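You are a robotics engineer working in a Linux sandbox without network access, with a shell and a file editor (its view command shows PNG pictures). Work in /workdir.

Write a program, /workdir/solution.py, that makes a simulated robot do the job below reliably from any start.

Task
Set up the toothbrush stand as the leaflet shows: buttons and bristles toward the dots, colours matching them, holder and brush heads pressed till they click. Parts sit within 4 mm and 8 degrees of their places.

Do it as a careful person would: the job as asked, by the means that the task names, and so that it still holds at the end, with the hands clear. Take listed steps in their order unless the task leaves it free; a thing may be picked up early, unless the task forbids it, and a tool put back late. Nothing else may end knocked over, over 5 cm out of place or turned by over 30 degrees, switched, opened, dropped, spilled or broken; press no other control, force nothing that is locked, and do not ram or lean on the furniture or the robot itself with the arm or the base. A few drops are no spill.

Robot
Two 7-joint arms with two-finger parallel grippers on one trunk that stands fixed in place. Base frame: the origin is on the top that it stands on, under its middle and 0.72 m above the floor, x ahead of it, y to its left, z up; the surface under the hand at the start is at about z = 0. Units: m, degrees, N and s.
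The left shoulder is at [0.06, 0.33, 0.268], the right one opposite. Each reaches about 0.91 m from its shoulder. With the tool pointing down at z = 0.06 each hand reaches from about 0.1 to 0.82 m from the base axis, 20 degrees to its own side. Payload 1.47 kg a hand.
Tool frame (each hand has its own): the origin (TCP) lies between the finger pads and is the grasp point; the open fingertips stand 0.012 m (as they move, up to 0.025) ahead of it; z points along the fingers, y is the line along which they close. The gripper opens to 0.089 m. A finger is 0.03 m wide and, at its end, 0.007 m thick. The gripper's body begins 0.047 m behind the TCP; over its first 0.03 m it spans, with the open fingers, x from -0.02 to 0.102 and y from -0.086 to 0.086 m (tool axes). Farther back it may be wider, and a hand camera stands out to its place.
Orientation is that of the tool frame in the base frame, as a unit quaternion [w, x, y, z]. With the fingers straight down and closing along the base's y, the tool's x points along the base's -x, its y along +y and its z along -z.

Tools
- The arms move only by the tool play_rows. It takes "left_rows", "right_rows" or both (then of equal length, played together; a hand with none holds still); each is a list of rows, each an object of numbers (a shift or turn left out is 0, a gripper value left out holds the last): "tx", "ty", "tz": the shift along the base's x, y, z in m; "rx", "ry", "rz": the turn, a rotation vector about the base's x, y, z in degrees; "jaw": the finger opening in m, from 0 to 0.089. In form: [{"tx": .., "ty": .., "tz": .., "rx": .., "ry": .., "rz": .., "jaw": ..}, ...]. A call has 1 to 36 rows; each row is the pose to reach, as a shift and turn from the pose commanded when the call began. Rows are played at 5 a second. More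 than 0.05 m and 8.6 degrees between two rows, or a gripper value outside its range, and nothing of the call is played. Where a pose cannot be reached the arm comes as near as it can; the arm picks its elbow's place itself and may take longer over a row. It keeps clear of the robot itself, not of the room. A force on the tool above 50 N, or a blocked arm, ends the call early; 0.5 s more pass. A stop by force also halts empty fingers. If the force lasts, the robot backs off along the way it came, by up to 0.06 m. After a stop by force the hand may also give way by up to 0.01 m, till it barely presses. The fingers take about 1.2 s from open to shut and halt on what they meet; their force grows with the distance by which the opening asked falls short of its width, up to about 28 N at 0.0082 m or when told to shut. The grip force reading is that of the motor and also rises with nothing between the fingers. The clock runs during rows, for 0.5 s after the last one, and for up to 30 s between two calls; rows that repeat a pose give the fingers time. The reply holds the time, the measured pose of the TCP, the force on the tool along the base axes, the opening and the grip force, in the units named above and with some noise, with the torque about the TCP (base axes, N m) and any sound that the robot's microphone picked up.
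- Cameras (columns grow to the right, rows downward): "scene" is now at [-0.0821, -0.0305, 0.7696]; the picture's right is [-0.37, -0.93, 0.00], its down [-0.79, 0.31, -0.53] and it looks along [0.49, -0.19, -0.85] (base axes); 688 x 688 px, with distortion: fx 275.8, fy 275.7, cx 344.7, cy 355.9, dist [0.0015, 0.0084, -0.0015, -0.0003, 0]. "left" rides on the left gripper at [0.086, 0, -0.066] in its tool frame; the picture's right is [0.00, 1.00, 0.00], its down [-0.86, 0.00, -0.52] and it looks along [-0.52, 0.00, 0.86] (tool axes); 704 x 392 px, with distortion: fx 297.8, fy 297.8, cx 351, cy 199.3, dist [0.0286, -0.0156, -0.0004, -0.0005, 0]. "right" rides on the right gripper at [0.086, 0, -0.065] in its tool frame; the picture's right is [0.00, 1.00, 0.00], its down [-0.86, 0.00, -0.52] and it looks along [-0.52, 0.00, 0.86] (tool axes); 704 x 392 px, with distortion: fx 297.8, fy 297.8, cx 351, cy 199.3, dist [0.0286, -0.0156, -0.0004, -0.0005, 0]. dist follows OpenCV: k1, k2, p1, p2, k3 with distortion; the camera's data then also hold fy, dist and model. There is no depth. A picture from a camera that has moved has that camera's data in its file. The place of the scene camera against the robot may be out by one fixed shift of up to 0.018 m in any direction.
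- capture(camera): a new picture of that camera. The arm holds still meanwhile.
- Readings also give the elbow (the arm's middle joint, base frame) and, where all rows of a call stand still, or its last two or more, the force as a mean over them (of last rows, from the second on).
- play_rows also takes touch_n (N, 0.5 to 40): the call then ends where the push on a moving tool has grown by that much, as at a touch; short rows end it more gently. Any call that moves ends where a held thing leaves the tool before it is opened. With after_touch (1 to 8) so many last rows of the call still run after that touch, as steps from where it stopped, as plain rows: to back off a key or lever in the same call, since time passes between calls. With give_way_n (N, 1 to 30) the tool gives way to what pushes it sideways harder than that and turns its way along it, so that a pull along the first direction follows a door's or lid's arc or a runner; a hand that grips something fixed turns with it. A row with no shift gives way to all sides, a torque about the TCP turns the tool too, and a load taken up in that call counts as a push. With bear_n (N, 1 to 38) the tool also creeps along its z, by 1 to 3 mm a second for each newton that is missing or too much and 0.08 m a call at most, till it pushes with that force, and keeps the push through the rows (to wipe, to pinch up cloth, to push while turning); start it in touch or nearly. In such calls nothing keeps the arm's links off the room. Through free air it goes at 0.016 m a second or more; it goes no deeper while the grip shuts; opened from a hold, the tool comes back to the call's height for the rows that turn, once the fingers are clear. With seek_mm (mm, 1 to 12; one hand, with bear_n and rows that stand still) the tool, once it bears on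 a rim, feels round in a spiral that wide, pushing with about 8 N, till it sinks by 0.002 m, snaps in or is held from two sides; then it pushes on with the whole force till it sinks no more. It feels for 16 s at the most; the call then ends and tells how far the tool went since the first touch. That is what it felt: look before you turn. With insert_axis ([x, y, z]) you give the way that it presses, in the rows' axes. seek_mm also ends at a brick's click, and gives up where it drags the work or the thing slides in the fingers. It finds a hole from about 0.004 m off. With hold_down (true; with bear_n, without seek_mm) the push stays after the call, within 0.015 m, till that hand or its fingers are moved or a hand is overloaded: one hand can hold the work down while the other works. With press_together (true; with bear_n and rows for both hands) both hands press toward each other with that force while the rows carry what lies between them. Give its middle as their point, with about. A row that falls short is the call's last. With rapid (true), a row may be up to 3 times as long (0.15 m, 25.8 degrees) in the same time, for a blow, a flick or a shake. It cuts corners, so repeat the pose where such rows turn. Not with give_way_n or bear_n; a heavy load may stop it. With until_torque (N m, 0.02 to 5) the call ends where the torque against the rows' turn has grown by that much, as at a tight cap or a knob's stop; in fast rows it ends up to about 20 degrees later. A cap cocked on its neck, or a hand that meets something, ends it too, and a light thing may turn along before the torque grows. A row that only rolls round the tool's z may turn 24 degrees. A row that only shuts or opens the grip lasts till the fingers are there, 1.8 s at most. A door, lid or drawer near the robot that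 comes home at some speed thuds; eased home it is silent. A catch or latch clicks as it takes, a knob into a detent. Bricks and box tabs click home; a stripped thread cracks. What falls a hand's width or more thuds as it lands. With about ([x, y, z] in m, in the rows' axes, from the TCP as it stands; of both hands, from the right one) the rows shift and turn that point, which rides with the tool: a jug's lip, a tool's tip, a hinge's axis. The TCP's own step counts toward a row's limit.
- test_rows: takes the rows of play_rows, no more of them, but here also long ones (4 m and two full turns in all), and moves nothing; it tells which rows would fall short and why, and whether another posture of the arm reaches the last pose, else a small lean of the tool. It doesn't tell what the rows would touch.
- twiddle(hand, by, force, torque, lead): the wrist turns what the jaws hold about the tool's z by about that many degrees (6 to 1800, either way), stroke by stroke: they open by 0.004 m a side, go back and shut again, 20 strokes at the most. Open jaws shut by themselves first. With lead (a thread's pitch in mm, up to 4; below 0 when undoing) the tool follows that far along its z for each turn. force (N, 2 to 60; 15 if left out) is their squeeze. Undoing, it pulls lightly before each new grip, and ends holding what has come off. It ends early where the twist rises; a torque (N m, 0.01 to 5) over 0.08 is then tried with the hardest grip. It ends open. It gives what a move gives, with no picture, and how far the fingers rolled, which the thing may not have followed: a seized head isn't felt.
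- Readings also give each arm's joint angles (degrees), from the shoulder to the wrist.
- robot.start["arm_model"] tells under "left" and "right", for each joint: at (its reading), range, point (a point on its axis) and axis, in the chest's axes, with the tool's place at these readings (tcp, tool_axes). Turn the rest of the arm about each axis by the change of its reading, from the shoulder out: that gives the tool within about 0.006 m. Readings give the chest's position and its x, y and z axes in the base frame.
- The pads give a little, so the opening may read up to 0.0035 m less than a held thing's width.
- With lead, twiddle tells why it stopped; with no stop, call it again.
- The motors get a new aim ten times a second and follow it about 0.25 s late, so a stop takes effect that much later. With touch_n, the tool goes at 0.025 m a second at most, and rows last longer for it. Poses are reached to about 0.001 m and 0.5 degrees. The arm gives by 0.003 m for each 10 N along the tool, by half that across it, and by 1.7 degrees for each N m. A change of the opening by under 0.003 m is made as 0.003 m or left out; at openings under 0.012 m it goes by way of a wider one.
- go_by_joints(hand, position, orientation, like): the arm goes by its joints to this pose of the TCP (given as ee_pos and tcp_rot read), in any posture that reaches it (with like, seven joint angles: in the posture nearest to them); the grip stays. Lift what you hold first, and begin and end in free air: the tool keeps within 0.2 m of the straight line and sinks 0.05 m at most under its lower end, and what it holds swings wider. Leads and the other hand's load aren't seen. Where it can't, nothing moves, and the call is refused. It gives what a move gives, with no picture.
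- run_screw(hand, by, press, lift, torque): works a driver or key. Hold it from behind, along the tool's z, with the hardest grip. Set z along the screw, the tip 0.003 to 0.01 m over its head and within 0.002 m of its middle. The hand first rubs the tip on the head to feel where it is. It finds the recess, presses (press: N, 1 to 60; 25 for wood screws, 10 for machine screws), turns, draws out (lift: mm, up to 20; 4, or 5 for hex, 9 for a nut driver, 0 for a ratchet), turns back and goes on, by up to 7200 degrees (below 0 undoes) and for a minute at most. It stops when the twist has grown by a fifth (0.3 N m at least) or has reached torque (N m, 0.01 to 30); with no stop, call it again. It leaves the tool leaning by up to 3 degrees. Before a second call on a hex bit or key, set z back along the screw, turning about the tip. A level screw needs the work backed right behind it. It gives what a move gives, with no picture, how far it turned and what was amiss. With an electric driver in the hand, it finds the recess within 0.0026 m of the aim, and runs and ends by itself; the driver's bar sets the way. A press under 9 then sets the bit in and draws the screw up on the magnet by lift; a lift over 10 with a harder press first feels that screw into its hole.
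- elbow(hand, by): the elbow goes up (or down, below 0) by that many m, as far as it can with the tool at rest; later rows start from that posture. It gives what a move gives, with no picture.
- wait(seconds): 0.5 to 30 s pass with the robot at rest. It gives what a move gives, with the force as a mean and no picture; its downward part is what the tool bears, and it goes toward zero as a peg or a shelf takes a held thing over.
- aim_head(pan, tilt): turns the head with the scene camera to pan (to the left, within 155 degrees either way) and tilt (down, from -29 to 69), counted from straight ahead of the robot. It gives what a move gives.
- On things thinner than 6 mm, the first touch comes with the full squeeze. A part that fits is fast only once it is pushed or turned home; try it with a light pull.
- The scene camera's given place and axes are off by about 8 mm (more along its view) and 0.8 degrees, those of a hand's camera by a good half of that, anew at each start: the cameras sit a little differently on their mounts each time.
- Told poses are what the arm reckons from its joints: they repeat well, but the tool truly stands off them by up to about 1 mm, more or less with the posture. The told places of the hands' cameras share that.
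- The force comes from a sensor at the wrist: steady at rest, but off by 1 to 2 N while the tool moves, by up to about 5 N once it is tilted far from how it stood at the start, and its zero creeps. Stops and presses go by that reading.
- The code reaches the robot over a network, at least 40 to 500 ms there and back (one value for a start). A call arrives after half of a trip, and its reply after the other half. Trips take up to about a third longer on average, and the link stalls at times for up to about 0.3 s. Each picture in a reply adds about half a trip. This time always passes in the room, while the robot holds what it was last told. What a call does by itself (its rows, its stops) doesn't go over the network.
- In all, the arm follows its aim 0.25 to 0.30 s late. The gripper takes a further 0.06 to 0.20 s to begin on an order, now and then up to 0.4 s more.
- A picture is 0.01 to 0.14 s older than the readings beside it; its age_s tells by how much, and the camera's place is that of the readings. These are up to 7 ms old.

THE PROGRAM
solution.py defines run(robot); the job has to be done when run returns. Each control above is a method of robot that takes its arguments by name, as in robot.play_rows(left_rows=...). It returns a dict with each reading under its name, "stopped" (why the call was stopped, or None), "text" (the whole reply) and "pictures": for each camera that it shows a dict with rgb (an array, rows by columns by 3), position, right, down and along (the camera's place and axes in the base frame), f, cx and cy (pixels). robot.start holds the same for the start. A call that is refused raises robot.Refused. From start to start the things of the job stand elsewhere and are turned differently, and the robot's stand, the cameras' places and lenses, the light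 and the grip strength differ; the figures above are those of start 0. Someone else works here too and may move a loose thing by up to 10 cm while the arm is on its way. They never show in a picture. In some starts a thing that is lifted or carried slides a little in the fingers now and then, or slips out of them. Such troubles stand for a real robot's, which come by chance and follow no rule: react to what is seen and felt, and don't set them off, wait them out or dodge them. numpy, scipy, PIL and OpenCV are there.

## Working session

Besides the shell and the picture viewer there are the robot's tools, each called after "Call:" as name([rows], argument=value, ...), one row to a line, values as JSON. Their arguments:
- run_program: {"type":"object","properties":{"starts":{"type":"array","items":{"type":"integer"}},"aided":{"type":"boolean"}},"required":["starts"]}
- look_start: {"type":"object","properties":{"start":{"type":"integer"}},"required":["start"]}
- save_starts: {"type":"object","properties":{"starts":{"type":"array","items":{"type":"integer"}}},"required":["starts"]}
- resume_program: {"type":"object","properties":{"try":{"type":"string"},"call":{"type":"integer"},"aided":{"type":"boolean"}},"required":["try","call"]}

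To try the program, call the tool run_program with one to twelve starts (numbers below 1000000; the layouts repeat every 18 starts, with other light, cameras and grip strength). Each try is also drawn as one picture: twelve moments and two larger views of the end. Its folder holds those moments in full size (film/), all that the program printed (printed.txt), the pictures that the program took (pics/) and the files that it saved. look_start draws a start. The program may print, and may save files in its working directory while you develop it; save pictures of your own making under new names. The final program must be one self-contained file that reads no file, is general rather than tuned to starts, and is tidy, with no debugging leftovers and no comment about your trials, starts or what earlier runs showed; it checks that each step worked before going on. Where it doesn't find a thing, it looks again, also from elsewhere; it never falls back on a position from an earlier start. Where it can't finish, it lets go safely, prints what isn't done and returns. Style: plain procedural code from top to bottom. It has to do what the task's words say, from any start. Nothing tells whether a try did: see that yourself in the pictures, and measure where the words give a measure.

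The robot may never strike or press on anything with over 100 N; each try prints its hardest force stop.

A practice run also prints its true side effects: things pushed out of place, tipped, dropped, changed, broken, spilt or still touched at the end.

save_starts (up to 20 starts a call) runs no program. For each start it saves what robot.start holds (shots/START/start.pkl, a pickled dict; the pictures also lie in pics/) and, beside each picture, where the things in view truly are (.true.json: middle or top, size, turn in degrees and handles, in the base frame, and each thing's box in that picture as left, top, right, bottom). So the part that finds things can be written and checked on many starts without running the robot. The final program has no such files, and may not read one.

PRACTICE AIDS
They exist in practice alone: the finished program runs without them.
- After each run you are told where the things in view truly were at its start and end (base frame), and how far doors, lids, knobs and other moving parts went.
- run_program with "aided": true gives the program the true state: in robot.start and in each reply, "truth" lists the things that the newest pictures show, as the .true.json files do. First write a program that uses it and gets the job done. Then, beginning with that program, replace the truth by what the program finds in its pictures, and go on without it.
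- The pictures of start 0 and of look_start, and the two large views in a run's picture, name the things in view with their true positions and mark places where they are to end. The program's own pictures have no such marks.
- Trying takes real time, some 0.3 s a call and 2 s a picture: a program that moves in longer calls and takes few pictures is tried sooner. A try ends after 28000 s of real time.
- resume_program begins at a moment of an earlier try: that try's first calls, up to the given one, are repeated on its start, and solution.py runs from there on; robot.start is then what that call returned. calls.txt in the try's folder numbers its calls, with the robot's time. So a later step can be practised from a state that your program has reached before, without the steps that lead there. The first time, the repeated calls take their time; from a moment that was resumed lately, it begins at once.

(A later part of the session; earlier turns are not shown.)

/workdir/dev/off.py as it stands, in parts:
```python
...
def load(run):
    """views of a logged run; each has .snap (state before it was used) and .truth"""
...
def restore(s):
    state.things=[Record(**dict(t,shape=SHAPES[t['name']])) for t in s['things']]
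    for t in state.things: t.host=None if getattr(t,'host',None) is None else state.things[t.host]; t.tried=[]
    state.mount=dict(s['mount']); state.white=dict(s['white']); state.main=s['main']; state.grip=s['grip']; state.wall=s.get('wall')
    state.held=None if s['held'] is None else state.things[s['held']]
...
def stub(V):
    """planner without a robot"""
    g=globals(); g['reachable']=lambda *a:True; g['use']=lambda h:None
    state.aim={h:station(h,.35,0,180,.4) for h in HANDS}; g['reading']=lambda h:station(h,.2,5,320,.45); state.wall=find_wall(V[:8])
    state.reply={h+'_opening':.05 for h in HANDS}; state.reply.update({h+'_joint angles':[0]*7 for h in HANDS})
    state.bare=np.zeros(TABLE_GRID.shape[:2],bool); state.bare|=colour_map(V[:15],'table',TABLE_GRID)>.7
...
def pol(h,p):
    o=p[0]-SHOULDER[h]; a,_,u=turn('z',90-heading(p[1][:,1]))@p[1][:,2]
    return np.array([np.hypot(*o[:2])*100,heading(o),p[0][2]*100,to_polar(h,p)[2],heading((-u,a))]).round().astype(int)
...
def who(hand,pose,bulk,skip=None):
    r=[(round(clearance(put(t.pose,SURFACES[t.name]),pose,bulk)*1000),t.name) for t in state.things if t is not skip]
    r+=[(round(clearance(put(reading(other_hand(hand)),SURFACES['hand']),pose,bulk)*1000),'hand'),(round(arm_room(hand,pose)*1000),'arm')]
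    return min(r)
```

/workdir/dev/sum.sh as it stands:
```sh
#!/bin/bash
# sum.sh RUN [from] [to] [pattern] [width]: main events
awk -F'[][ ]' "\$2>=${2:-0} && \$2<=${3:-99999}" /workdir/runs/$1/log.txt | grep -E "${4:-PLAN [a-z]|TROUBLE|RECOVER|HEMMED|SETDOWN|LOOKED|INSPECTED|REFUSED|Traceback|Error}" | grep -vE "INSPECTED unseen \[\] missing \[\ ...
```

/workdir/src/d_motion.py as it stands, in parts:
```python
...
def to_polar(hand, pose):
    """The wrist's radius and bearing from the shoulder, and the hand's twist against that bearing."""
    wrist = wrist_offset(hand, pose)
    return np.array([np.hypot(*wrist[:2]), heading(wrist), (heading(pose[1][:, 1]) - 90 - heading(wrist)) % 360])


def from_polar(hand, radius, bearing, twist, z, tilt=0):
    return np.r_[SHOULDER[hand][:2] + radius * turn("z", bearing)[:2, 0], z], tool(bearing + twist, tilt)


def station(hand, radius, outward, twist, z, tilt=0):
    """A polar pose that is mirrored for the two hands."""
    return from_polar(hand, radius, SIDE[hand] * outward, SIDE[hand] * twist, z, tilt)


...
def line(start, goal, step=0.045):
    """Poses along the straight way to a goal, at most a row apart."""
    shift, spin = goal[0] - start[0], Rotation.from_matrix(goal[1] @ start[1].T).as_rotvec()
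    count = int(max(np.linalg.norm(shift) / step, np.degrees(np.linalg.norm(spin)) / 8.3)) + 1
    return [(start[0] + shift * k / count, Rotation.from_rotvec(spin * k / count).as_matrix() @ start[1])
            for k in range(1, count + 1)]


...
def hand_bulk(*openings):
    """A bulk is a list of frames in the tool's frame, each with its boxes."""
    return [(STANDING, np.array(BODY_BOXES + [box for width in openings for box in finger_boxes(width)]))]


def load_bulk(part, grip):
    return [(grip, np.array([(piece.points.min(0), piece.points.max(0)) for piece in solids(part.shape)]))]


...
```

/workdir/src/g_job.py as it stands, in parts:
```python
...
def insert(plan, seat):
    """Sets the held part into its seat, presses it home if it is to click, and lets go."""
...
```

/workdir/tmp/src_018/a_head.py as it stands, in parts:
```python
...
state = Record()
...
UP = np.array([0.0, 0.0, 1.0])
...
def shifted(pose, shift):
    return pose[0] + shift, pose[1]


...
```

View /workdir/tmp/a.png

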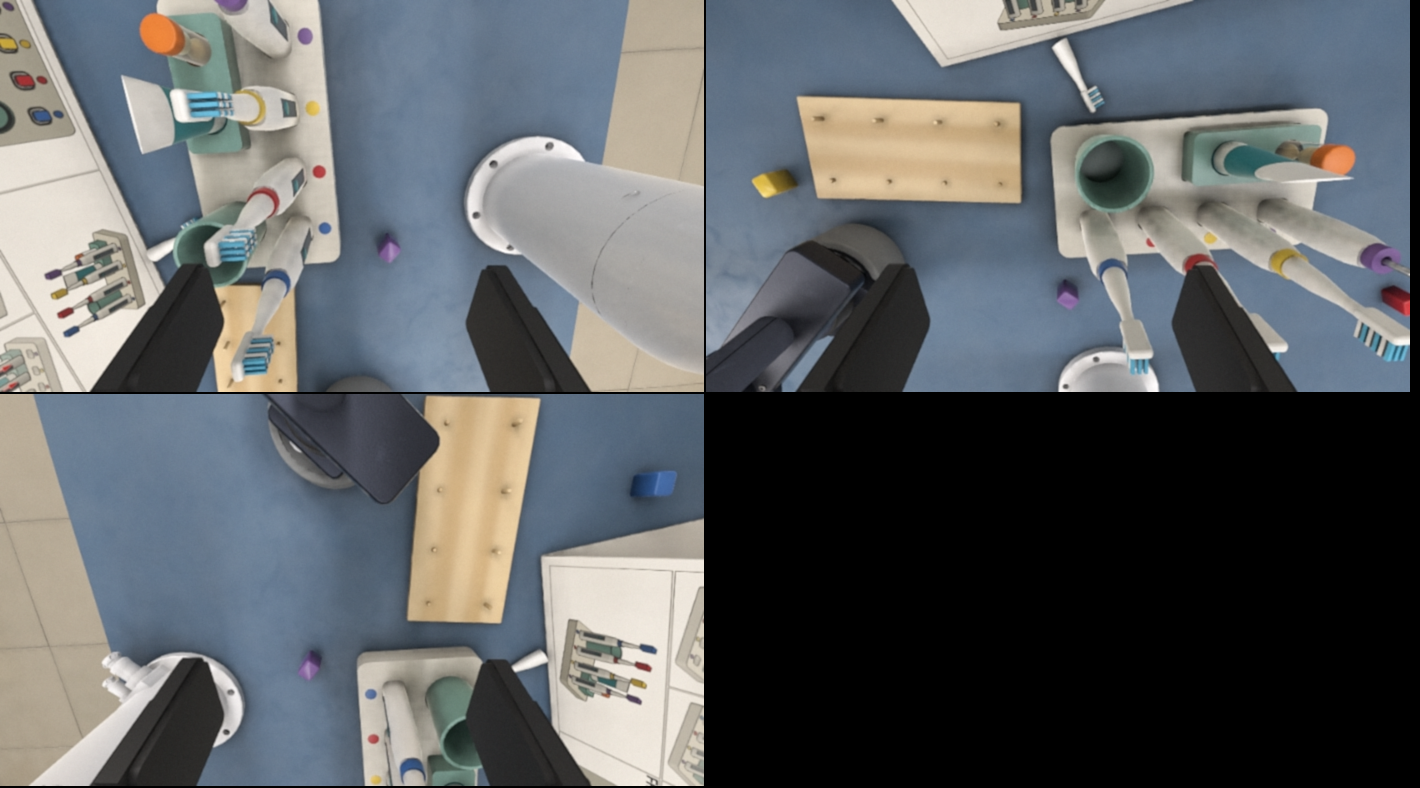

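Call:
run_program(starts=[19,20,22,25,27,29,30,31,35,18,21,32], aided=true)

```text
start 19: the program ran to its end; ended at 1613 s after 842 calls; force stops 0; side effects: none; picture: runs/019_start19/film.png
truly, at the start (base frame, m): toothbrush base middle [0.366, 0.19, 0.013], turned 44.0 degrees; toothbrush handle middle [0.27, 0.059, 0.07], turned -139.0 degrees; colour ring middle [0.643, 0.55, 0.004], turned 117.0 degrees; bristle cover middle [0.377, 0.577, 0.013], turned -36.0 degrees; toothbrush handle middle [0.201, 0.05, 0.07], turned -117.0 degrees; colour ring middle [0.494, 0.421, 0.004], turned -151.0 degrees; bristle cover middle [0.47, 0.46, 0.013], turned -129.0 degrees; toothbrush handle middle [0.169, -0.03, 0.07], turned -99.0 degrees; colour ring middle [0.662, 0.328, 0.004], turned 179.0 degrees; bristle cover middle [0.509, 0.644, 0.013], turned 129.0 degrees; toothbrush handle middle [0.11, 0.018, 0.07], turned -107.0 degrees; colour ring middle [0.616, 0.444, 0.012], turned 70.0 degrees; bristle cover middle [0.723, 0.322, 0.013], turned -82.0 degrees; tooth tumbler middle [0.313, 0.349, 0.038], turned -134.0 degrees; mint paste tube middle [0.249, -0.033, 0.056], turned 47.0 degrees; sand timer middle [0.288, -0.081, 0.038], turned 97.0 degrees
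truly, at the end (base frame, m): toothbrush base middle [0.366, 0.19, 0.013], turned 44.0 degrees; toothbrush handle middle [0.447, 0.231, 0.078], turned 42.0 degrees; colour ring middle [0.323, 0.11, 0.127], turned 62.0 degrees; bristle cover middle [0.377, 0.577, 0.013], turned -36.0 degrees; toothbrush handle middle [0.407, 0.19, 0.078], turned 45.0 degrees; colour ring middle [0.365, 0.15, 0.127], turned 148.0 degrees; bristle cover middle [0.47, 0.46, 0.013], turned -129.0 degrees; toothbrush handle middle [0.323, 0.109, 0.078], turned 43.0 degrees; colour ring middle [0.407, 0.191, 0.127], turned 157.0 degrees; bristle cover middle [0.509, 0.644, 0.013], turned 129.0 degrees; toothbrush handle middle [0.365, 0.15, 0.078], turned 44.0 degrees; colour ring middle [0.448, 0.231, 0.127], turned 67.0 degrees; bristle cover middle [0.723, 0.322, 0.013], turned -82.0 degrees; tooth tumbler middle [0.288, 0.158, 0.054], turned -178.0 degrees; mint paste tube middle [0.364, 0.232, 0.082], turned 44.0 degrees; sand timer middle [0.4, 0.266, 0.058], turned -174.0 degrees
forced drop
forced drop
the left hand was stopped on its way
the fingers did not get down to the purple ring
the fingers did not get down to the purple ring
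forced drop
Not done: head, blue cover, red cover, yellow cover, purple cover

start 20: the program ran to its end; ended at 3373 s after 2033 calls; force stops 0; side effects: teeth cover is still touched; picture: runs/019_start20/film.png
truly, at the start (base frame, m): toothbrush base middle [0.288, 0.293, 0.013], turned 136.0 degrees; toothbrush handle middle [0.33, 0.081, 0.07], turned -111.0 degrees; colour ring middle [0.433, 0.288, 0.004], turned 136.0 degrees; bristle cover middle [0.403, 0.517, 0.013], turned -155.0 degrees; toothbrush handle middle [0.259, 0.083, 0.07], turned -143.0 degrees; colour ring middle [0.354, 0.408, 0.004], turned 87.0 degrees; bristle cover middle [0.347, 0.474, 0.013], turned 32.0 degrees; toothbrush handle middle [0.189, 0.024, 0.07], turned -117.0 degrees; colour ring middle [0.715, 0.277, 0.004], turned -146.0 degrees; bristle cover middle [0.642, 0.328, 0.013], turned 127.0 degrees; toothbrush handle middle [0.095, 0.013, 0.07], turned -119.0 degrees; colour ring middle [0.372, 0.364, 0.004], turned -176.0 degrees; bristle cover middle [0.664, 0.559, 0.013], turned 124.0 degrees; tooth tumbler middle [0.223, 0.181, 0.038], turned -68.0 degrees; mint paste tube middle [0.254, -0.045, 0.056], turned 77.0 degrees; sand timer middle [0.154, 0.086, 0.038], turned -138.0 degrees
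truly, at the end (base frame, m): toothbrush base middle [0.288, 0.293, 0.013], turned 136.0 degrees; toothbrush handle middle [0.245, 0.374, 0.078], turned 135.0 degrees; colour ring middle [0.371, 0.253, 0.127], turned 125.0 degrees; bristle cover middle [0.373, 0.256, 0.188], turned 136.0 degrees; toothbrush handle middle [0.37, 0.254, 0.078], turned 136.0 degrees; colour ring middle [0.329, 0.294, 0.127], turned 56.0 degrees; bristle cover middle [0.331, 0.296, 0.188], turned -44.0 degrees; toothbrush handle middle [0.286, 0.333, 0.078], turned 137.0 degrees; colour ring middle [0.286, 0.334, 0.127], turned -145.0 degrees; bristle cover middle [0.29, 0.336, 0.188], turned 136.0 degrees; toothbrush handle middle [0.328, 0.294, 0.078], turned 135.0 degrees; colour ring middle [0.245, 0.374, 0.127], turned -168.0 degrees; bristle cover middle [0.248, 0.376, 0.251], turned 136.0 degrees; tooth tumbler middle [0.323, 0.217, 0.054], turned -52.0 degrees; mint paste tube middle [0.247, 0.29, 0.082], turned 136.0 degrees; sand timer middle [0.21, 0.324, 0.058], turned -91.0 degrees
forced drop
forced drop
forced drop
the purple cover doesn't go into its seat
the purple cover doesn't go into its seat
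the purple cover doesn't go into its seat
the purple cover doesn't go into its seat
the purple cover doesn't go into its seat
the purple cover doesn't go into its seat
the purple cover doesn't go into its seat
the purple cover doesn't go into its seat
the purple cover doesn't go into its seat
the purple cover doesn't go into its seat
travel(hand, shifted(chain(goal, invert(state.grip)), UP * LIFT))
    ~~~~~~^^^^^^^^^^^^^^^^^^^^^^^^^^^^^^^^^^^^^^^^^^^^^^^^^^^^^^^^^^^
  File "solution.py", line 1857, in travel
    if _D.t>_CAP: raise RuntimeError('time cap')
                  ^^^^^^^^^^^^^^^^^^^^^^^^^^^^^^
RuntimeError: time cap

start 22: the program ran to its end; ended at 478 s after 303 calls; force stops 0; side effects: none; picture: runs/019_start22/film.png
truly, at the start (base frame, m): toothbrush base middle [0.287, 0.344, 0.013], turned -45.0 degrees; toothbrush handle middle [0.286, 0.171, 0.07], turned -123.0 degrees; colour ring middle [0.358, 0.562, 0.004], turned -120.0 degrees; bristle cover middle [0.637, 0.594, 0.013], turned 62.0 degrees; toothbrush handle middle [0.279, 0.084, 0.07], turned -131.0 degrees; colour ring middle [0.479, 0.559, 0.004], turned 54.0 degrees; bristle cover middle [0.379, 0.481, 0.013], turned 158.0 degrees; toothbrush handle middle [0.207, 0.068, 0.07], turned -150.0 degrees; colour ring middle [0.408, 0.38, 0.004], turned -25.0 degrees; bristle cover middle [0.727, 0.286, 0.013], turned 127.0 degrees; toothbrush handle middle [0.095, -0.023, 0.07], turned -162.0 degrees; colour ring middle [0.339, 0.458, 0.004], turned -39.0 degrees; bristle cover middle [0.674, 0.361, 0.013], turned -82.0 degrees; tooth tumbler middle [0.434, 0.191, 0.038], turned 88.0 degrees; mint paste tube middle [0.242, 0.119, 0.056], turned 36.0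 degrees; sand timer middle [0.135, 0.231, 0.038], turned 42.0 degrees
truly, at the end (base frame, m): toothbrush base middle [0.287, 0.344, 0.013], turned -45.0 degrees; toothbrush handle middle [0.286, 0.171, 0.07], turned -123.0 degrees; colour ring middle [0.358, 0.562, 0.004], turned -120.0 degrees; bristle cover middle [0.637, 0.594, 0.013], turned 62.0 degrees; toothbrush handle middle [0.539, 0.675, 0.07], turned -77.0 degrees; colour ring middle [0.479, 0.559, 0.004], turned 54.0 degrees; bristle cover middle [0.379, 0.481, 0.013], turned 158.0 degrees; toothbrush handle middle [0.13, 0.054, 0.012], turned 77.0 degrees; colour ring middle [0.408, 0.38, 0.004], turned -25.0 degrees; bristle cover middle [0.727, 0.286, 0.013], turned 127.0 degrees; toothbrush handle middle [0.095, -0.023, 0.07], turned -162.0 degrees; colour ring middle [0.339, 0.458, 0.004], turned -39.0 degrees; bristle cover middle [0.674, 0.361, 0.013], turned -82.0 degrees; tooth tumbler middle [0.434, 0.192, 0.038], turned 88.0 degrees; mint paste tube middle [0.405, 0.689, 0.056], turned 46.0 degrees; sand timer middle [0.135, 0.231, 0.038], turned 42.0 degrees
forced drop
the fingers did not get down to the handle
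Not done: holder, timer, tube, tumbler, handle, handle, handle, handle, blue ring, red ring, yellow ring, purple ring, head, head, head, head, blue cover, red cover, yellow cover, purple cover

start 25: the program ran to its end; ended at 229 s after 118 calls; force stops 0; side effects: none; picture: runs/019_start25/film.png
truly, at the start (base frame, m): toothbrush base middle [0.371, 0.265, 0.013], turned -135.0 degrees; toothbrush handle middle [0.168, 0.165, 0.07], turned -114.0 degrees; colour ring middle [0.437, 0.564, 0.004], turned 148.0 degrees; bristle cover middle [0.684, 0.308, 0.013], turned 25.0 degrees; toothbrush handle middle [0.259, 0.048, 0.07], turned -112.0 degrees; colour ring middle [0.713, 0.432, 0.004], turned 117.0 degrees; bristle cover middle [0.394, 0.548, 0.013], turned 151.0 degrees; toothbrush handle middle [0.233, 0.13, 0.07], turned -129.0 degrees; bristle cover middle [0.727, 0.382, 0.013], turned -112.0 degrees; toothbrush handle middle [0.155, 0.079, 0.07], turned -121.0 degrees; colour ring middle [0.774, 0.484, 0.004], turned 23.0 degrees; bristle cover middle [0.399, 0.128, 0.013], turned -41.0 degrees; tooth tumbler middle [0.226, -0.08, 0.038], turned -41.0 degrees; mint paste tube middle [0.095, 0.231, 0.056], turned -174.0 degrees; sand timer middle [0.3, -0.031, 0.038], turned 77.0 degrees; toothbrush head middle [0.657, 0.456, 0.042], turned -138.0 degrees
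truly, at the end (base frame, m): toothbrush base middle [0.371, 0.265, 0.013], turned -135.0 degrees; toothbrush handle middle [0.168, 0.165, 0.07], turned -114.0 degrees; colour ring middle [0.437, 0.564, 0.004], turned 148.0 degrees; bristle cover middle [0.684, 0.308, 0.013], turned 25.0 degrees; toothbrush handle middle [0.259, 0.048, 0.07], turned -112.0 degrees; colour ring middle [0.713, 0.432, 0.004], turned 117.0 degrees; bristle cover middle [0.394, 0.548, 0.013], turned 151.0 degrees; toothbrush handle middle [0.233, 0.13, 0.07], turned -129.0 degrees; colour ring middle [0.206, 0.308, 0.004], turned -158.0 degrees; bristle cover middle [0.727, 0.382, 0.013], turned -112.0 degrees; toothbrush handle middle [0.155, 0.079, 0.07], turned -121.0 degrees; colour ring middle [0.774, 0.484, 0.004], turned 23.0 degrees; bristle cover middle [0.399, 0.128, 0.013], turned -41.0 degrees; tooth tumbler middle [0.226, -0.08, 0.038], turned -41.0 degrees; mint paste tube middle [0.094, 0.231, 0.056], turned -173.0 degrees; sand timer middle [0.3, -0.031, 0.038], turned 77.0 degrees
there is no free way for the left hand
there is no room for the tube
.py", line 573, in likely_spots
    seen = colour_map(views, piece.colours, level_grid(centre, radius, cell, z))
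  File "solution.py", line 536, in colour_map
    return (total / weights).astype(np.float32)
           ^^^^^^^^^^^^^^^^^^^^^^^^
AttributeError: 'float' object has no attribute 'astype'

start 27: the program ran to its end; ended at 1385 s after 907 calls; force stops 0; side effects: none; picture: runs/019_start27/film.png
truly, at the start (base frame, m): toothbrush base middle [0.388, 0.254, 0.013], turned -135.0 degrees; toothbrush handle middle [0.29, 0.075, 0.07], turned -147.0 degrees; colour ring middle [0.717, 0.407, 0.004], turned -125.0 degrees; bristle cover middle [0.704, 0.513, 0.013], turned 169.0 degrees; toothbrush handle middle [0.232, 0.117, 0.07], turned -133.0 degrees; colour ring middle [0.644, 0.38, 0.004], turned -36.0 degrees; bristle cover middle [0.489, 0.54, 0.013], turned -103.0 degrees; toothbrush handle middle [0.278, -0.028, 0.07], turned -153.0 degrees; colour ring middle [0.272, 0.507, 0.004], turned -126.0 degrees; bristle cover middle [0.301, 0.42, 0.013], turned -37.0 degrees; toothbrush handle middle [0.073, 0.035, 0.07], turned -165.0 degrees; colour ring middle [0.557, 0.623, 0.004], turned -88.0 degrees; bristle cover middle [0.379, 0.592, 0.013], turned -156.0 degrees; tooth tumbler middle [0.162, 0.144, 0.038], turned -76.0 degrees; mint paste tube middle [0.201, -0.032, 0.056], turned 122.0 degrees; sand timer middle [0.198, 0.271, 0.038], turned -48.0 degrees
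truly, at the end (base frame, m): toothbrush base middle [0.388, 0.254, 0.013], turned -135.0 degrees; toothbrush handle middle [0.43, 0.335, 0.078], turned -134.0 degrees; colour ring middle [0.43, 0.335, 0.127], turned -131.0 degrees; bristle cover middle [0.428, 0.338, 0.188], turned -135.0 degrees; toothbrush handle middle [0.348, 0.253, 0.078], turned -135.0 degrees; colour ring middle [0.389, 0.293, 0.127], turned -44.0 degrees; bristle cover middle [0.388, 0.296, 0.188], turned -135.0 degrees; toothbrush handle middle [0.389, 0.294, 0.078], turned -135.0 degrees; colour ring middle [0.349, 0.253, 0.127], turned 172.0 degrees; bristle cover middle [0.345, 0.255, 0.188], turned -135.0 degrees; toothbrush handle middle [0.307, 0.212, 0.078], turned -136.0 degrees; colour ring middle [0.307, 0.212, 0.127], turned -154.0 degrees; bristle cover middle [0.306, 0.215, 0.188], turned -135.0 degrees; tooth tumbler middle [0.466, 0.287, 0.054], turned -47.0 degrees; mint paste tube middle [0.391, 0.211, 0.082], turned -135.0 degrees; sand timer middle [0.355, 0.176, 0.058], turned -105.0 degrees
forced drop
the tumbler is not where it was
forced drop
forced drop
The toothbrush stand is set up.

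start 29: the program ran to its end; ended at 1066 s after 674 calls; force stops 0; side effects: none; picture: runs/019_start29/film.png
truly, at the start (base frame, m): toothbrush base middle [0.328, 0.395, 0.013], turned -47.0 degrees; toothbrush handle middle [0.397, 0.137, 0.07], turned -162.0 degrees; colour ring middle [0.753, 0.363, 0.004], turned -49.0 degrees; bristle cover middle [0.706, 0.31, 0.013], turned -161.0 degrees; toothbrush handle middle [0.305, 0.154, 0.07], turned -156.0 degrees; colour ring middle [0.487, 0.658, 0.004], turned -149.0 degrees; bristle cover middle [0.437, 0.202, 0.013], turned 112.0 degrees; toothbrush handle middle [0.207, 0.044, 0.07], turned -130.0 degrees; colour ring middle [0.36, 0.534, 0.004], turned 112.0 degrees; bristle cover middle [0.497, 0.461, 0.013], turned 161.0 degrees; toothbrush handle middle [0.27, 0.01, 0.07], turned -169.0 degrees; colour ring middle [0.512, 0.292, 0.004], turned 88.0 degrees; bristle cover middle [0.534, 0.521, 0.013], turned 163.0 degrees; tooth tumbler middle [0.287, 0.253, 0.038], turned -69.0 degrees; mint paste tube middle [0.147, -0.03, 0.056], turned 52.0 degrees; sand timer middle [0.168, 0.263, 0.038], turned 149.0 degrees
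truly, at the end (base frame, m): toothbrush base middle [0.328, 0.395, 0.013], turned -47.0 degrees; toothbrush handle middle [0.327, 0.354, 0.078], turned -46.0 degrees; colour ring middle [0.248, 0.439, 0.127], turned -29.0 degrees; bristle cover middle [0.706, 0.31, 0.013], turned -161.0 degrees; toothbrush handle middle [0.287, 0.396, 0.078], turned -46.0 degrees; colour ring middle [0.287, 0.396, 0.127], turned -175.0 degrees; bristle cover middle [0.437, 0.202, 0.013], turned 112.0 degrees; toothbrush handle middle [0.367, 0.313, 0.078], turned -48.0 degrees; colour ring middle [0.362, 0.422, 0.052], turned 101.0 degrees; bristle cover middle [0.497, 0.461, 0.013], turned 161.0 degrees; toothbrush handle middle [0.248, 0.439, 0.078], turned -48.0 degrees; colour ring middle [0.368, 0.312, 0.127], turned 90.0 degrees; bristle cover middle [0.534, 0.521, 0.013], turned 163.0 degrees; tooth tumbler middle [0.297, 0.473, 0.054], turned -26.0 degrees; mint paste tube middle [0.369, 0.395, 0.082], turned 133.0 degrees; sand timer middle [0.405, 0.359, 0.058], turned -173.0 degrees
forced drop
forced drop
forced drop
Not done: yellow ring, head, head, head, head, blue cover, red cover, yellow cover, purple cover

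start 30: the program ran to its end; ended at 1584 s after 989 calls; force stops 0; side effects: none; picture: runs/019_start30/film.png
truly, at the start (base frame, m): toothbrush base middle [0.262, -0.37, 0.013], turned -46.0 degrees; toothbrush handle middle [0.485, -0.368, 0.07], turned -66.0 degrees; colour ring middle [0.342, -0.263, 0.004], turned 123.0 degrees; bristle cover middle [0.124, -0.265, 0.013], turned 110.0 degrees; toothbrush handle middle [0.437, -0.439, 0.07], turned -69.0 degrees; colour ring middle [0.376, -0.082, 0.004], turned -51.0 degrees; bristle cover middle [0.44, -0.224, 0.013], turned -41.0 degrees; toothbrush handle middle [0.643, -0.387, 0.07], turned -66.0 degrees; colour ring middle [0.372, -0.324, 0.004], turned 124.0 degrees; bristle cover middle [0.204, -0.125, 0.013], turned 45.0 degrees; toothbrush handle middle [0.634, -0.509, 0.07], turned -23.0 degrees; colour ring middle [0.364, 0.095, 0.004], turned -78.0 degrees; bristle cover middle [0.279, -0.195, 0.013], turned 157.0 degrees; tooth tumbler middle [0.535, -0.468, 0.038], turned 21.0 degrees; mint paste tube middle [0.459, -0.302, 0.056], turned -72.0 degrees; sand timer middle [0.565, -0.312, 0.038], turned 133.0 degrees
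truly, at the end (base frame, m): toothbrush base middle [0.262, -0.37, 0.013], turned -46.0 degrees; toothbrush handle middle [0.181, -0.328, 0.078], turned -45.0 degrees; colour ring middle [0.181, -0.327, 0.127], turned 113.0 degrees; bristle cover middle [0.179, -0.331, 0.188], turned -45.0 degrees; toothbrush handle middle [0.263, -0.41, 0.078], turned -46.0 degrees; colour ring middle [0.223, -0.369, 0.127], turned -96.0 degrees; bristle cover middle [0.22, -0.371, 0.188], turned -46.0 degrees; toothbrush handle middle [0.302, -0.452, 0.078], turned -49.0 degrees; colour ring middle [0.263, -0.41, 0.127], turned 100.0 degrees; bristle cover middle [0.26, -0.413, 0.188], turned -46.0 degrees; toothbrush handle middle [0.222, -0.369, 0.078], turned -46.0 degrees; colour ring middle [0.302, -0.452, 0.127], turned -148.0 degrees; bristle cover middle [0.3, -0.455, 0.188], turned 135.0 degrees; tooth tumbler middle [0.23, -0.292, 0.054], turned 22.0 degrees; mint paste tube middle [0.304, -0.368, 0.082], turned -46.0 degrees; sand timer middle [0.339, -0.404, 0.058], turned 114.0 degrees
the right hand was stopped on its way
the right hand was stopped on its way
forced drop
forced drop
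forced drop
The toothbrush stand is set up.

start 31: the program ran to its end; ended at 772 s after 548 calls; force stops 0; side effects: none; picture: runs/019_start31/film.png
truly, at the start (base frame, m): toothbrush base middle [0.3, -0.195, 0.013], turned -45.0 degrees; toothbrush handle middle [0.444, -0.306, 0.07], turned -36.0 degrees; colour ring middle [0.214, -0.257, 0.004], turned -57.0 degrees; bristle cover middle [0.25, 0.157, 0.013], turned -137.0 degrees; toothbrush handle middle [0.543, -0.309, 0.07], turned -72.0 degrees; colour ring middle [0.073, -0.148, 0.004], turned 171.0 degrees; bristle cover middle [0.281, -0.041, 0.013], turned -112.0 degrees; toothbrush handle middle [0.513, -0.401, 0.07], turned -64.0 degrees; colour ring middle [0.109, 0.229, 0.004], turned -78.0 degrees; bristle cover middle [0.034, 0.109, 0.013], turned -25.0 degrees; toothbrush handle middle [0.513, -0.484, 0.07], turned -25.0 degrees; colour ring middle [0.124, -0.018, 0.012], turned -169.0 degrees; bristle cover middle [0.133, -0.195, 0.013], turned 5.0 degrees; tooth tumbler middle [0.274, -0.365, 0.038], turned -117.0 degrees; mint paste tube middle [0.589, -0.441, 0.056], turned 164.0 degrees; sand timer middle [0.604, -0.313, 0.038], turned 46.0 degrees
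truly, at the end (base frame, m): toothbrush base middle [0.299, -0.196, 0.013], turned -44.0 degrees; toothbrush handle middle [0.301, -0.236, 0.078], turned -46.0 degrees; colour ring middle [0.218, -0.155, 0.127], turned 37.0 degrees; bristle cover middle [0.25, 0.157, 0.013], turned -137.0 degrees; toothbrush handle middle [0.218, -0.155, 0.078], turned -45.0 degrees; colour ring middle [0.26, -0.195, 0.127], turned 115.0 degrees; bristle cover middle [0.376, -0.45, 0.013], turned 158.0 degrees; toothbrush handle middle [0.259, -0.195, 0.078], turned -46.0 degrees; colour ring middle [0.13, 0.195, 0.004], turned -89.0 degrees; bristle cover middle [0.034, 0.109, 0.013], turned -25.0 degrees; toothbrush handle middle [0.342, -0.276, 0.078], turned -45.0 degrees; colour ring middle [0.124, -0.018, 0.012], turned -169.0 degrees; bristle cover middle [0.133, -0.195, 0.013], turned 5.0 degrees; tooth tumbler middle [0.266, -0.118, 0.054], turned -57.0 degrees; mint paste tube middle [0.341, -0.193, 0.082], turned 135.0 degrees; sand timer middle [0.377, -0.227, 0.058], turned 63.0 degrees
the fingers did not get down to the red cover
forced drop
.py", line 573, in likely_spots
    seen = colour_map(views, piece.colours, level_grid(centre, radius, cell, z))
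  File "solution.py", line 536, in colour_map
    return (total / weights).astype(np.float32)
           ^^^^^^^^^^^^^^^^^^^^^^^^
AttributeError: 'float' object has no attribute 'astype'

start 35: the program ran to its end; ended at 1726 s after 1094 calls; force stops 0; side effects: none; picture: runs/019_start35/film.png
truly, at the start (base frame, m): toothbrush base middle [0.378, 0.272, 0.013], turned -131.0 degrees; toothbrush handle middle [0.277, 0.123, 0.07], turned -123.0 degrees; colour ring middle [0.603, 0.585, 0.004], turned 154.0 degrees; bristle cover middle [0.402, 0.58, 0.013], turned 133.0 degrees; toothbrush handle middle [0.247, 0.029, 0.07], turned -144.0 degrees; colour ring middle [0.55, 0.275, 0.004], turned 39.0 degrees; bristle cover middle [0.28, 0.412, 0.013], turned 88.0 degrees; toothbrush handle middle [0.078, 0.106, 0.07], turned -167.0 degrees; colour ring middle [0.292, 0.366, 0.004], turned -44.0 degrees; bristle cover middle [0.486, 0.611, 0.013], turned 34.0 degrees; toothbrush handle middle [0.184, 0.039, 0.07], turned -175.0 degrees; colour ring middle [0.437, 0.444, 0.004], turned 174.0 degrees; bristle cover middle [0.439, 0.536, 0.013], turned 6.0 degrees; tooth tumbler middle [0.333, 0.053, 0.038], turned -124.0 degrees; mint paste tube middle [0.221, -0.057, 0.056], turned 106.0 degrees; sand timer middle [0.107, -0.108, 0.038], turned -167.0 degrees
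truly, at the end (base frame, m): toothbrush base middle [0.378, 0.272, 0.013], turned -131.0 degrees; toothbrush handle middle [0.299, 0.225, 0.078], turned -132.0 degrees; colour ring middle [0.414, 0.356, 0.127], turned 128.0 degrees; bristle cover middle [0.412, 0.358, 0.188], turned 49.0 degrees; toothbrush handle middle [0.414, 0.356, 0.078], turned -131.0 degrees; colour ring middle [0.376, 0.312, 0.127], turned 42.0 degrees; bristle cover middle [0.373, 0.314, 0.188], turned 49.0 degrees; toothbrush handle middle [0.338, 0.269, 0.078], turned -128.0 degrees; colour ring middle [0.338, 0.268, 0.127], turned -62.0 degrees; bristle cover middle [0.336, 0.271, 0.188], turned 49.0 degrees; toothbrush handle middle [0.376, 0.312, 0.078], turned -131.0 degrees; colour ring middle [0.299, 0.225, 0.127], turned 163.0 degrees; bristle cover middle [0.156, 0.28, 0.013], turned -96.0 degrees; tooth tumbler middle [0.453, 0.31, 0.054], turned -90.0 degrees; mint paste tube middle [0.382, 0.231, 0.082], turned -132.0 degrees; sand timer middle [0.351, 0.193, 0.058], turned -102.0 degrees
forced drop
forced drop
forced drop
the fingers missed the head
the fingers missed the head
the fingers missed the head
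the fingers missed the head
the fingers missed the head
the fingers missed the head
the head is not where it was
the left hand was stopped on its way
Not done: purple cover

start 18: the program ran to its end; ended at 1879 s after 971 calls; force stops 0; side effects: none; picture: runs/019_start18/film.png
truly, at the start (base frame, m): toothbrush base middle [0.264, -0.261, 0.013], turned 45.0 degrees; toothbrush handle middle [0.425, -0.28, 0.07], turned -43.0 degrees; colour ring middle [0.128, -0.12, 0.004], turned -154.0 degrees; bristle cover middle [0.342, 0.106, 0.013], turned -66.0 degrees; toothbrush handle middle [0.418, -0.448, 0.07], turned -51.0 degrees; colour ring middle [0.075, -0.146, 0.004], turned 169.0 degrees; bristle cover middle [0.409, -0.14, 0.013], turned -44.0 degrees; toothbrush handle middle [0.64, -0.343, 0.07], turned -13.0 degrees; colour ring middle [0.173, -0.152, 0.004], turned -30.0 degrees; bristle cover middle [0.142, 0.115, 0.013], turned 174.0 degrees; toothbrush handle middle [0.608, -0.434, 0.07], turned -40.0 degrees; colour ring middle [0.356, -0.083, 0.004], turned -17.0 degrees; bristle cover middle [0.49, -0.197, 0.013], turned 122.0 degrees; tooth tumbler middle [0.5, -0.342, 0.038], turned 130.0 degrees; mint paste tube middle [0.701, -0.389, 0.056], turned -174.0 degrees; sand timer middle [0.347, -0.525, 0.038], turned 142.0 degrees
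truly, at the end (base frame, m): toothbrush base middle [0.264, -0.261, 0.013], turned 45.0 degrees; toothbrush handle middle [0.346, -0.219, 0.078], turned 46.0 degrees; colour ring middle [0.223, -0.343, 0.127], turned 133.0 degrees; bristle cover middle [0.226, -0.345, 0.188], turned -135.0 degrees; toothbrush handle middle [0.305, -0.26, 0.078], turned 46.0 degrees; colour ring middle [0.265, -0.301, 0.127], turned 94.0 degrees; bristle cover middle [0.267, -0.304, 0.188], turned 45.0 degrees; toothbrush handle middle [0.264, -0.301, 0.078], turned 45.0 degrees; colour ring middle [0.305, -0.26, 0.127], turned -68.0 degrees; bristle cover middle [0.308, -0.263, 0.188], turned 45.0 degrees; toothbrush handle middle [0.224, -0.343, 0.078], turned 45.0 degrees; colour ring middle [0.346, -0.219, 0.127], turned -30.0 degrees; bristle cover middle [0.349, -0.222, 0.188], turned 45.0 degrees; tooth tumbler middle [0.188, -0.295, 0.054], turned -81.0 degrees; mint paste tube middle [0.261, -0.219, 0.082], turned -135.0 degrees; sand timer middle [0.298, -0.184, 0.058], turned -150.0 degrees
the tumbler is not where it was
forced drop
forced drop
forced drop
The toothbrush stand is set up.

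start 21: the program ran to its end; ended at 1605 s after 1008 calls; force stops 0; side effects: none; picture: runs/019_start21/film.png
truly, at the start (base frame, m): toothbrush base middle [0.345, -0.308, 0.013], turned 136.0 degrees; toothbrush handle middle [0.162, -0.212, 0.07], turned 118.0 degrees; colour ring middle [0.505, -0.231, 0.004], turned 66.0 degrees; bristle cover middle [0.629, -0.632, 0.013], turned -25.0 degrees; toothbrush handle middle [0.219, -0.159, 0.07], turned 138.0 degrees; colour ring middle [0.488, -0.185, 0.004], turned -19.0 degrees; toothbrush handle middle [0.125, -0.028, 0.07], turned 129.0 degrees; colour ring middle [0.383, -0.181, 0.004], turned -67.0 degrees; bristle cover middle [0.596, -0.279, 0.013], turned 75.0 degrees; toothbrush handle middle [0.139, 0.042, 0.07], turned 98.0 degrees; colour ring middle [0.665, -0.598, 0.004], turned -154.0 degrees; bristle cover middle [0.622, -0.359, 0.013], turned 90.0 degrees; tooth tumbler middle [0.29, -0.017, 0.038], turned 111.0 degrees; mint paste tube middle [0.033, -0.129, 0.056], turned 68.0 degrees; sand timer middle [-0.093, -0.127, 0.038], turned 105.0 degrees; toothbrush head middle [0.533, -0.648, 0.042], turned 132.0 degrees
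truly, at the end (base frame, m): toothbrush base middle [0.345, -0.308, 0.013], turned 136.0 degrees; toothbrush handle middle [0.302, -0.228, 0.078], turned 137.0 degrees; colour ring middle [0.428, -0.348, 0.127], turned 58.0 degrees; bristle cover middle [0.43, -0.345, 0.188], turned -44.0 degrees; toothbrush handle middle [0.428, -0.348, 0.078], turned 136.0 degrees; colour ring middle [0.386, -0.308, 0.127], turned -32.0 degrees; bristle cover middle [0.389, -0.305, 0.188], turned -44.0 degrees; toothbrush handle middle [0.386, -0.308, 0.078], turned 136.0 degrees; colour ring middle [0.344, -0.268, 0.127], turned -88.0 degrees; bristle cover middle [0.347, -0.265, 0.188], turned 137.0 degrees; toothbrush handle middle [0.344, -0.268, 0.078], turned 137.0 degrees; colour ring middle [0.302, -0.228, 0.127], turned -99.0 degrees; bristle cover middle [0.305, -0.225, 0.188], turned 137.0 degrees; tooth tumbler middle [0.38, -0.384, 0.054], turned 53.0 degrees; mint paste tube middle [0.303, -0.311, 0.082], turned -44.0 degrees; sand timer middle [0.268, -0.276, 0.058], turned -137.0 degrees
there is no free way for the left hand
forced drop
forced drop
forced drop
The toothbrush stand is set up.

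start 32: the program ran to its end; ended at 1636 s after 943 calls; force stops 0; side effects: none; picture: runs/019_start32/film.png
truly, at the start (base frame, m): toothbrush base middle [0.368, -0.261, 0.013], turned -40.0 degrees; toothbrush handle middle [0.477, -0.405, 0.07], turned -28.0 degrees; colour ring middle [0.11, -0.102, 0.004], turned 125.0 degrees; bristle cover middle [0.464, -0.17, 0.013], turned 159.0 degrees; toothbrush handle middle [0.526, -0.484, 0.07], turned -89.0 degrees; colour ring middle [0.17, -0.144, 0.004], turned -120.0 degrees; bristle cover middle [0.274, -0.318, 0.013], turned 129.0 degrees; toothbrush handle middle [0.592, -0.439, 0.07], turned -20.0 degrees; colour ring middle [0.295, 0.03, 0.004], turned -177.0 degrees; bristle cover middle [0.018, -0.094, 0.013], turned 136.0 degrees; toothbrush handle middle [0.466, -0.51, 0.07], turned -12.0 degrees; colour ring middle [0.229, 0.06, 0.004], turned -124.0 degrees; bristle cover middle [0.172, 0.114, 0.013], turned 11.0 degrees; tooth tumbler middle [0.543, -0.349, 0.038], turned -59.0 degrees; mint paste tube middle [0.673, -0.527, 0.056], turned 139.0 degrees; sand timer middle [0.681, -0.441, 0.038], turned 104.0 degrees
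truly, at the end (base frame, m): toothbrush base middle [0.368, -0.261, 0.013], turned -40.0 degrees; toothbrush handle middle [0.328, -0.264, 0.078], turned -36.0 degrees; colour ring middle [0.283, -0.227, 0.127], turned 72.0 degrees; bristle cover middle [0.282, -0.229, 0.188], turned 140.0 degrees; toothbrush handle middle [0.284, -0.227, 0.078], turned -41.0 degrees; colour ring middle [0.328, -0.263, 0.127], turned -157.0 degrees; bristle cover middle [0.326, -0.267, 0.188], turned 142.0 degrees; toothbrush handle middle [0.372, -0.301, 0.078], turned -41.0 degrees; colour ring middle [0.372, -0.301, 0.127], turned 126.0 degrees; bristle cover middle [0.37, -0.304, 0.188], turned 140.0 degrees; toothbrush handle middle [0.416, -0.338, 0.078], turned -41.0 degrees; colour ring middle [0.415, -0.338, 0.127], turned 166.0 degrees; bristle cover middle [0.414, -0.341, 0.188], turned 140.0 degrees; tooth tumbler middle [0.327, -0.187, 0.054], turned -31.0 degrees; mint paste tube middle [0.41, -0.256, 0.082], turned 139.0 degrees; sand timer middle [0.448, -0.287, 0.058], turned 120.0 degrees
forced drop
forced drop
forced drop
The toothbrush stand is set up.
```

```bash
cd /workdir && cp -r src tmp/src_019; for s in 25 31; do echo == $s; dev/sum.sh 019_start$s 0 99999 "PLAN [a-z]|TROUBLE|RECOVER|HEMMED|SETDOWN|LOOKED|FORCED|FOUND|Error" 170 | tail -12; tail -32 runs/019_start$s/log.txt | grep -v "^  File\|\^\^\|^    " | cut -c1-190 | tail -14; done
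```

```text
== 25
[98 142s] FOUND rack s0.63 m0.79 [576. 423.5 0. ] y41.9 t0.0 up1.00; holder s1.03 m0.53 [349.6 466.2 0. ] y175.4 t0.0 up1.00; tumbler s0.82 m0.54 [226.6 -79.5 -0. ] y-0.2
[98 142s] HEMMED ['tube'] 1
[100 142s] PLAN tube 255 left w33 cost8.8 rough pick[11 -72 8 170 48] place[50 47 8 236 48]
[112 195s] SETDOWN tube [405. 690. 0.] y-133.8 t0.0
[112 195s] TROUBLE in travel : there is no free way for the left hand
[112 195s] RECOVER
[118 229s] TROUBLE in travel : there is no free way for the left hand
[118 229s] TROUBLE in travel : there is no free way for the left hand
[118 229s] TROUBLE in travel : there is no free way for the left hand
[118 229s] TROUBLE in travel : there is no free way for the left hand
[118 229s] TROUBLE in travel : there is no free way for the left hand
[118 229s] TROUBLE in travel : there is no free way for the left hand
AttributeError: 'float' object has no attribute 'astype'

[118 229s] END
== 31
[432 648s] PLAN blue ring 138 right w18 cost5.6 pick[17 24 3 37 -12] place[24 47 15 107 -12]
[459 698s] PLAN red ring 1057 right w18 cost1.7 pick[18 86 3 170 12] place[24 34 15 165 12]
[488 736s] PLAN yellow ring 283 right w18 cost2.6 pick[56 85 3 93 24] place[26 22 15 106 24]
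[502 757s] FORCED DROP yellow ring 2 26 [115.9 188.9 78.5] y2.2 t3.5
[504 760s] TROUBLE in insert : forced drop
[504 760s] RECOVER
[509 763s] TROUBLE in travel : there is no free way for the right hand
[509 763s] TROUBLE in travel : there is no free way for the right hand
[509 763s] TROUBLE in travel : there is no free way for the right hand
[509 763s] TROUBLE in travel : there is no free way for the right hand
[509 763s] TROUBLE in travel : there is no free way for the right hand
[512 763s] TROUBLE in travel : there is no free way for the right hand
AttributeError: 'float' object has no attribute 'astype'

[548 763s] END
```

```bash
cd /workdir && dev/sum.sh 019_start25 100 118 "." 230 | grep -v "TROUBLE in travel" | head -40; echo; dev/sum.sh 019_start31 500 548 "." 230 | awk '!s[$0]++' | head -40
```

```text
[100 142s] PLAN tube 255 left w33 cost8.8 rough pick[11 -72 8 170 48] place[50 47 8 236 48]
[100 142s] cpu 2
[100 142s] TAKE tube [94.8 231.8 -0. ] y6.2 t0.0
[102 177s] l n10 [157.2 155.3 199.5] F [0.0, -0.7, 0.6] jaw 46.8/0.0 [23 -68 30 163 28 84 -91] 
[103 179s] l n1 JOINTS [157.6 155.5 199.7] F [0.2, -0.1, 0.3] jaw 46.8/0.1 [40 -62 17 164 15 77 -78] 
[104 180s] l n4 [63.4 130.1 182.8] F [-0.1, 0.0, 0.2] jaw 46.8/0.0 [47 -71 35 165 33 84 -43] 
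[105 182s] l n1 JOINTS [63.6 130.3 183.1] F [0.0, -0.4, 0.1] jaw 46.8/0.1 [71 -62 16 167 14 74 -24] 
[106 184s] l n10 [93.4 223.8 152.5] F [0.8, -0.3, 0.7] jaw 46.8/0.0 [62 -25 27 157 -1 92 -16] 
[107 184s] look left
[107 184s] fit tube s0.54 d[0.3 -0.3 -0.5] r[2.2 -0. 2. ] at [95. 231.1 0.1] y3.2 t0.0
[107 184s] fit tube s0.54 d[0.3 -0.3 -0.6] r[2.1 -0. 1.9] at [95. 231.1 0.2] y3.4 t0.0
[107 184s] fit tube s0.55 d[0.7 3.7 -1. ] r[2.1 -0. 1.9] at [95. 231.1 0.2] y3.4 t0.0
[107 184s] fit tube s0.55 d[-0.1 -4.2 -0.1] r[2.3 -0. 2.1] at [95. 231.1 0.1] y3.2 t0.0
[107 184s] fit tube s0.55 d[3. -0.9 -3.5] r[2.2 -0. 2. ] at [95. 231.1 0.1] y3.3 t0.0
[107 184s] fit tube s0.54 d[-2.3 0.3 2.3] r[2.1 -0. 1.9] at [95. 231.1 0.2] y3.4 t0.0
[108 186s] l n3 [93.3 223.2 152.5] F [0.9, -0.4, 0.6] jaw 46.8/0.0 
[109 190s] l n17 t{5} [93. 223.1 77.8] F [1.1, -0.2, 0.5] jaw 46.8/0.0 
[110 193s] l n2 [93. 223.1 77.7] F [1.1, -0.3, 0.6] jaw 36.0/27.4 
[111 195s] l n8 [92.9 223.4 108. ] F [1.1, -0.2, 0.0] jaw 36.0/27.5 [62 -17 30 160 -2 82 -14] 
[112 195s] look left
[112 195s] GRIP tube d[0. 0.2 -0.5] r[-0. -0.1 0. ] s0.67
[112 195s] SETDOWN tube [405. 690. 0.] y-133.8 t0.0
[112 195s] RECOVER
[113 200s] l n7 [93.7 223.9 147.9] F [0.9, -0.2, 0.2] jaw 36.0/27.8 [63 -25 28 158 -2 91 -17] 
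[114 220s] l n36 t{3} [93.6 223.6 94.1] F [0.8, -0.3, 0.1] jaw 35.5/26.8 
[115 223s] l n36 t{3} [93.5 223.1 78. ] F [0.8, -0.5, 1.1] jaw 35.5/27.5 stop13: touch; 
[116 225s] l n36 t{3} [93.5 223. 78. ] F [0.9, -0.7, 1.2] jaw 35.5/27.0 stop2: touch; 
[116 225s] LOWER 3N left 78.0 side [-0.2 -0.9] 
[117 226s] l n2 [93.5 223. 77.9] F [1.0, -0.4, 0.8] jaw 49.2/0.1 
[118 229s] l n9 [93.2 224.1 137.9] F [1.2, -0.4, 0.6] jaw 49.2/0.1 [62 -23 29 158 -2 89 -16] 
[118 229s] review: missing ['tube']
[118 229s] Traceback (most recent call last):
[118 229s] END

[500 755s] look right
[500 755s] GRIP yellow ring d[0. 0.2 -0. ] r[0. -0. -0.] s0.83
[500 755s] INSERT yellow ring
[502 757s] r n2 [112.1 189.8 108.8] F [-0.8, -0.1, -0.4] jaw 17.3/22.1 
[502 757s] FORCED DROP yellow ring 2 26 [115.9 188.9 78.5] y2.2 t3.5
[503 758s] r n2 [111.2 190. 109.4] F [-0.8, -0.1, 0.1] jaw 27.1/0.2 
[504 760s] r n2 [111.2 190. 109.3] F [-0.6, 0.1, 0.2] jaw 8.9/0.1 
[504 760s] TROUBLE in insert : forced drop
[504 760s] RECOVER
[505 761s] r n2 [111.2 190. 109.3] F [-0.8, -0.2, 0.2] jaw 22.8/0.1 
[506 763s] r n9 [112. 190.2 144.3] F [-0.6, -0.2, 0.5] jaw 22.8/0.0 [72 16 6 113 24 54 75] {'right hand out of reach, approached as far as the arm can': 'row 5 (row 5: the arm would meet the other arm; short by 0.008 m and 0.0 deg
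[507 763s] test (row 1: the arm would meet the other arm; short by 0.04 m and 0.0 degrees; another posture of the arm reaches the last pose)
[508 763s] test (row 1: the arm would meet the other arm; short by 0.04 m and 0.0 degrees; another posture of the arm reaches the last pose)
[509 763s] test (row 1: the arm would meet the other arm; short by 0.04 m and 0.0 degrees; another posture of the arm reaches the last pose)
[509 763s] TROUBLE in travel : there is no free way for the right hand
[510 763s] test (row 1: the arm would meet the other arm; short by 0.04 m and 0.0 degrees; another posture of the arm reaches the last pose)
[511 763s] test (row 1: the arm would meet the other arm; short by 0.04 m and 0.0 degrees; another posture of the arm reaches the last pose)
[512 763s] test (row 1: the arm would meet the other arm; short by 0.04 m and 0.0 degrees; another posture of the arm reaches the last pose)
[512 763s] TROUBLE in travel : there is no free way for the right hand
[513 763s] test (row 1: the arm would meet the other arm; short by 0.04 m and 0.0 degrees; another posture of the arm reaches the last pose)
[514 763s] test (row 1: the arm would meet the other arm; short by 0.04 m and 0.0 degrees; another posture of the arm reaches the last pose)
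[515 763s] test (row 1: the arm would meet the other arm; short by 0.04 m and 0.0 degrees; another posture of the arm reaches the last pose)
[516 763s] test (row 1: the arm would meet the other arm; short by 0.04 m and 0.0 degrees; another posture of the arm reaches the last pose)
[517 763s] test (row 1: the arm would meet the other arm; short by 0.04 m and 0.0 degrees; another posture of the arm reaches the last pose)
[518 763s] test (row 1: the arm would meet the other arm; short by 0.04 m and 0.0 degrees; another posture of the arm reaches the last pose)
[519 763s] test (row 1: the arm would meet the other arm; short by 0.04 m and 0.0 degrees; another posture of the arm reaches the last pose)
[520 763s] test (row 1: the arm would meet the other arm; short by 0.04 m and 0.0 degrees; another posture of the arm reaches the last pose)
[521 763s] test (row 1: the arm would meet the other arm; short by 0.04 m and 0.0 degrees; another posture of the arm reaches the last pose)
[522 763s] test (row 1: the arm would meet the other arm; short by 0.04 m and 0.0 degrees; another posture of the arm reaches the last pose)
[523 763s] test (row 1: the arm would meet the other arm; short by 0.04 m and 0.0 degrees; another posture of the arm reaches the last pose)
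[524 763s] test (row 1: the arm would meet the other arm; short by 0.04 m and 0.0 degrees; another posture of the arm reaches the last pose)
[525 763s] test (row 1: the arm would meet the other arm; short by 0.04 m and 0.0 degrees; another posture of the arm reaches the last pose)
[526 763s] test (row 1: the arm would meet the other arm; short by 0.04 m and 0.0 degrees; another posture of the arm reaches the last pose)
[527 763s] test (row 1: the arm would meet the other arm; short by 0.04 m and 0.0 degrees; another posture of the arm reaches the last pose)
[528 763s] test (row 1: the arm would meet the other arm; short by 0.04 m and 0.0 degrees; another posture of the arm reaches the last pose)
[529 763s] test (row 1: the arm would meet the other arm; short by 0.04 m and 0.0 degrees; another posture of the arm reaches the last pose)
[530 763s] test (row 1: the arm would meet the other arm; short by 0.04 m and 0.0 degrees; another posture of the arm reaches the last pose)
[531 763s] test (row 1: the arm would meet the other arm; short by 0.04 m and 0.0 degrees; another posture of the arm reaches the last pose)
[532 763s] test (row 1: the arm would meet the other arm; short by 0.04 m and 0.0 degrees; another posture of the arm reaches the last pose)
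[533 763s] test (row 1: the arm would meet the other arm; short by 0.04 m and 0.0 degrees; another posture of the arm reaches the last pose)
```

```bash
cd /workdir && cat > tmp/t38.py <<'E'
import sys; sys.path.insert(0,'dev')
from off import *
V=load('019_start25'); v=V[-1]; restore(v.snap); w=state.wall; stub(V); state.wall=w
hand='left'; start=v.tool; bulk=hand_bulk(0.036)+load_bulk(state.held,state.grip)
globals()['reading']=lambda h:station(h,.2,5,320,.45)
print(pol(hand,start),to_polar(hand,start),who(hand,start,bulk,state.held))
for lift in (0.04,0.1,0.15): print(lift,who(hand,shifted(start,UP*lift),bulk,state.held))
e=to_polar(hand,start)
for z in (.2,.28,.36):
  for r in (.28,.2):
    level=from_polar(hand,max(r,e[0]),e[1],e[2],z)
    print(z,r,[who(hand,p,bulk,state.held) for p in line(shifted(start,UP*.04),level,0.04)])
E
python tmp/t38.py 2>&1 | cut -c1-220
```

```text
[ 11 -73  11 169  48] [  0.2887 -90.9331 169.1865] (0, 'post')
0.04 (0, 'post')
0.1 (2, 'post')
0.15 (4, 'post')
0.2 0.28 [(2, 'post'), (2, 'post'), (3, 'post'), (4, 'post'), (4, 'post'), (4, 'post')]
0.2 0.2 [(2, 'post'), (2, 'post'), (3, 'post'), (4, 'post'), (4, 'post'), (4, 'post')]
0.28 0.28 [(2, 'post'), (3, 'post'), (4, 'post'), (6, 'post'), (7, 'post'), (6, 'post')]
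0.28 0.2 [(2, 'post'), (3, 'post'), (4, 'post'), (6, 'post'), (7, 'post'), (6, 'post')]
0.36 0.28 [(2, 'post'), (3, 'post'), (4, 'post'), (6, 'post'), (7, 'post'), (8, 'post'), (10, 'post'), (9, 'post')]
0.36 0.2 [(2, 'post'), (3, 'post'), (4, 'post'), (6, 'post'), (7, 'post'), (8, 'post'), (10, 'post'), (9, 'post')]
```

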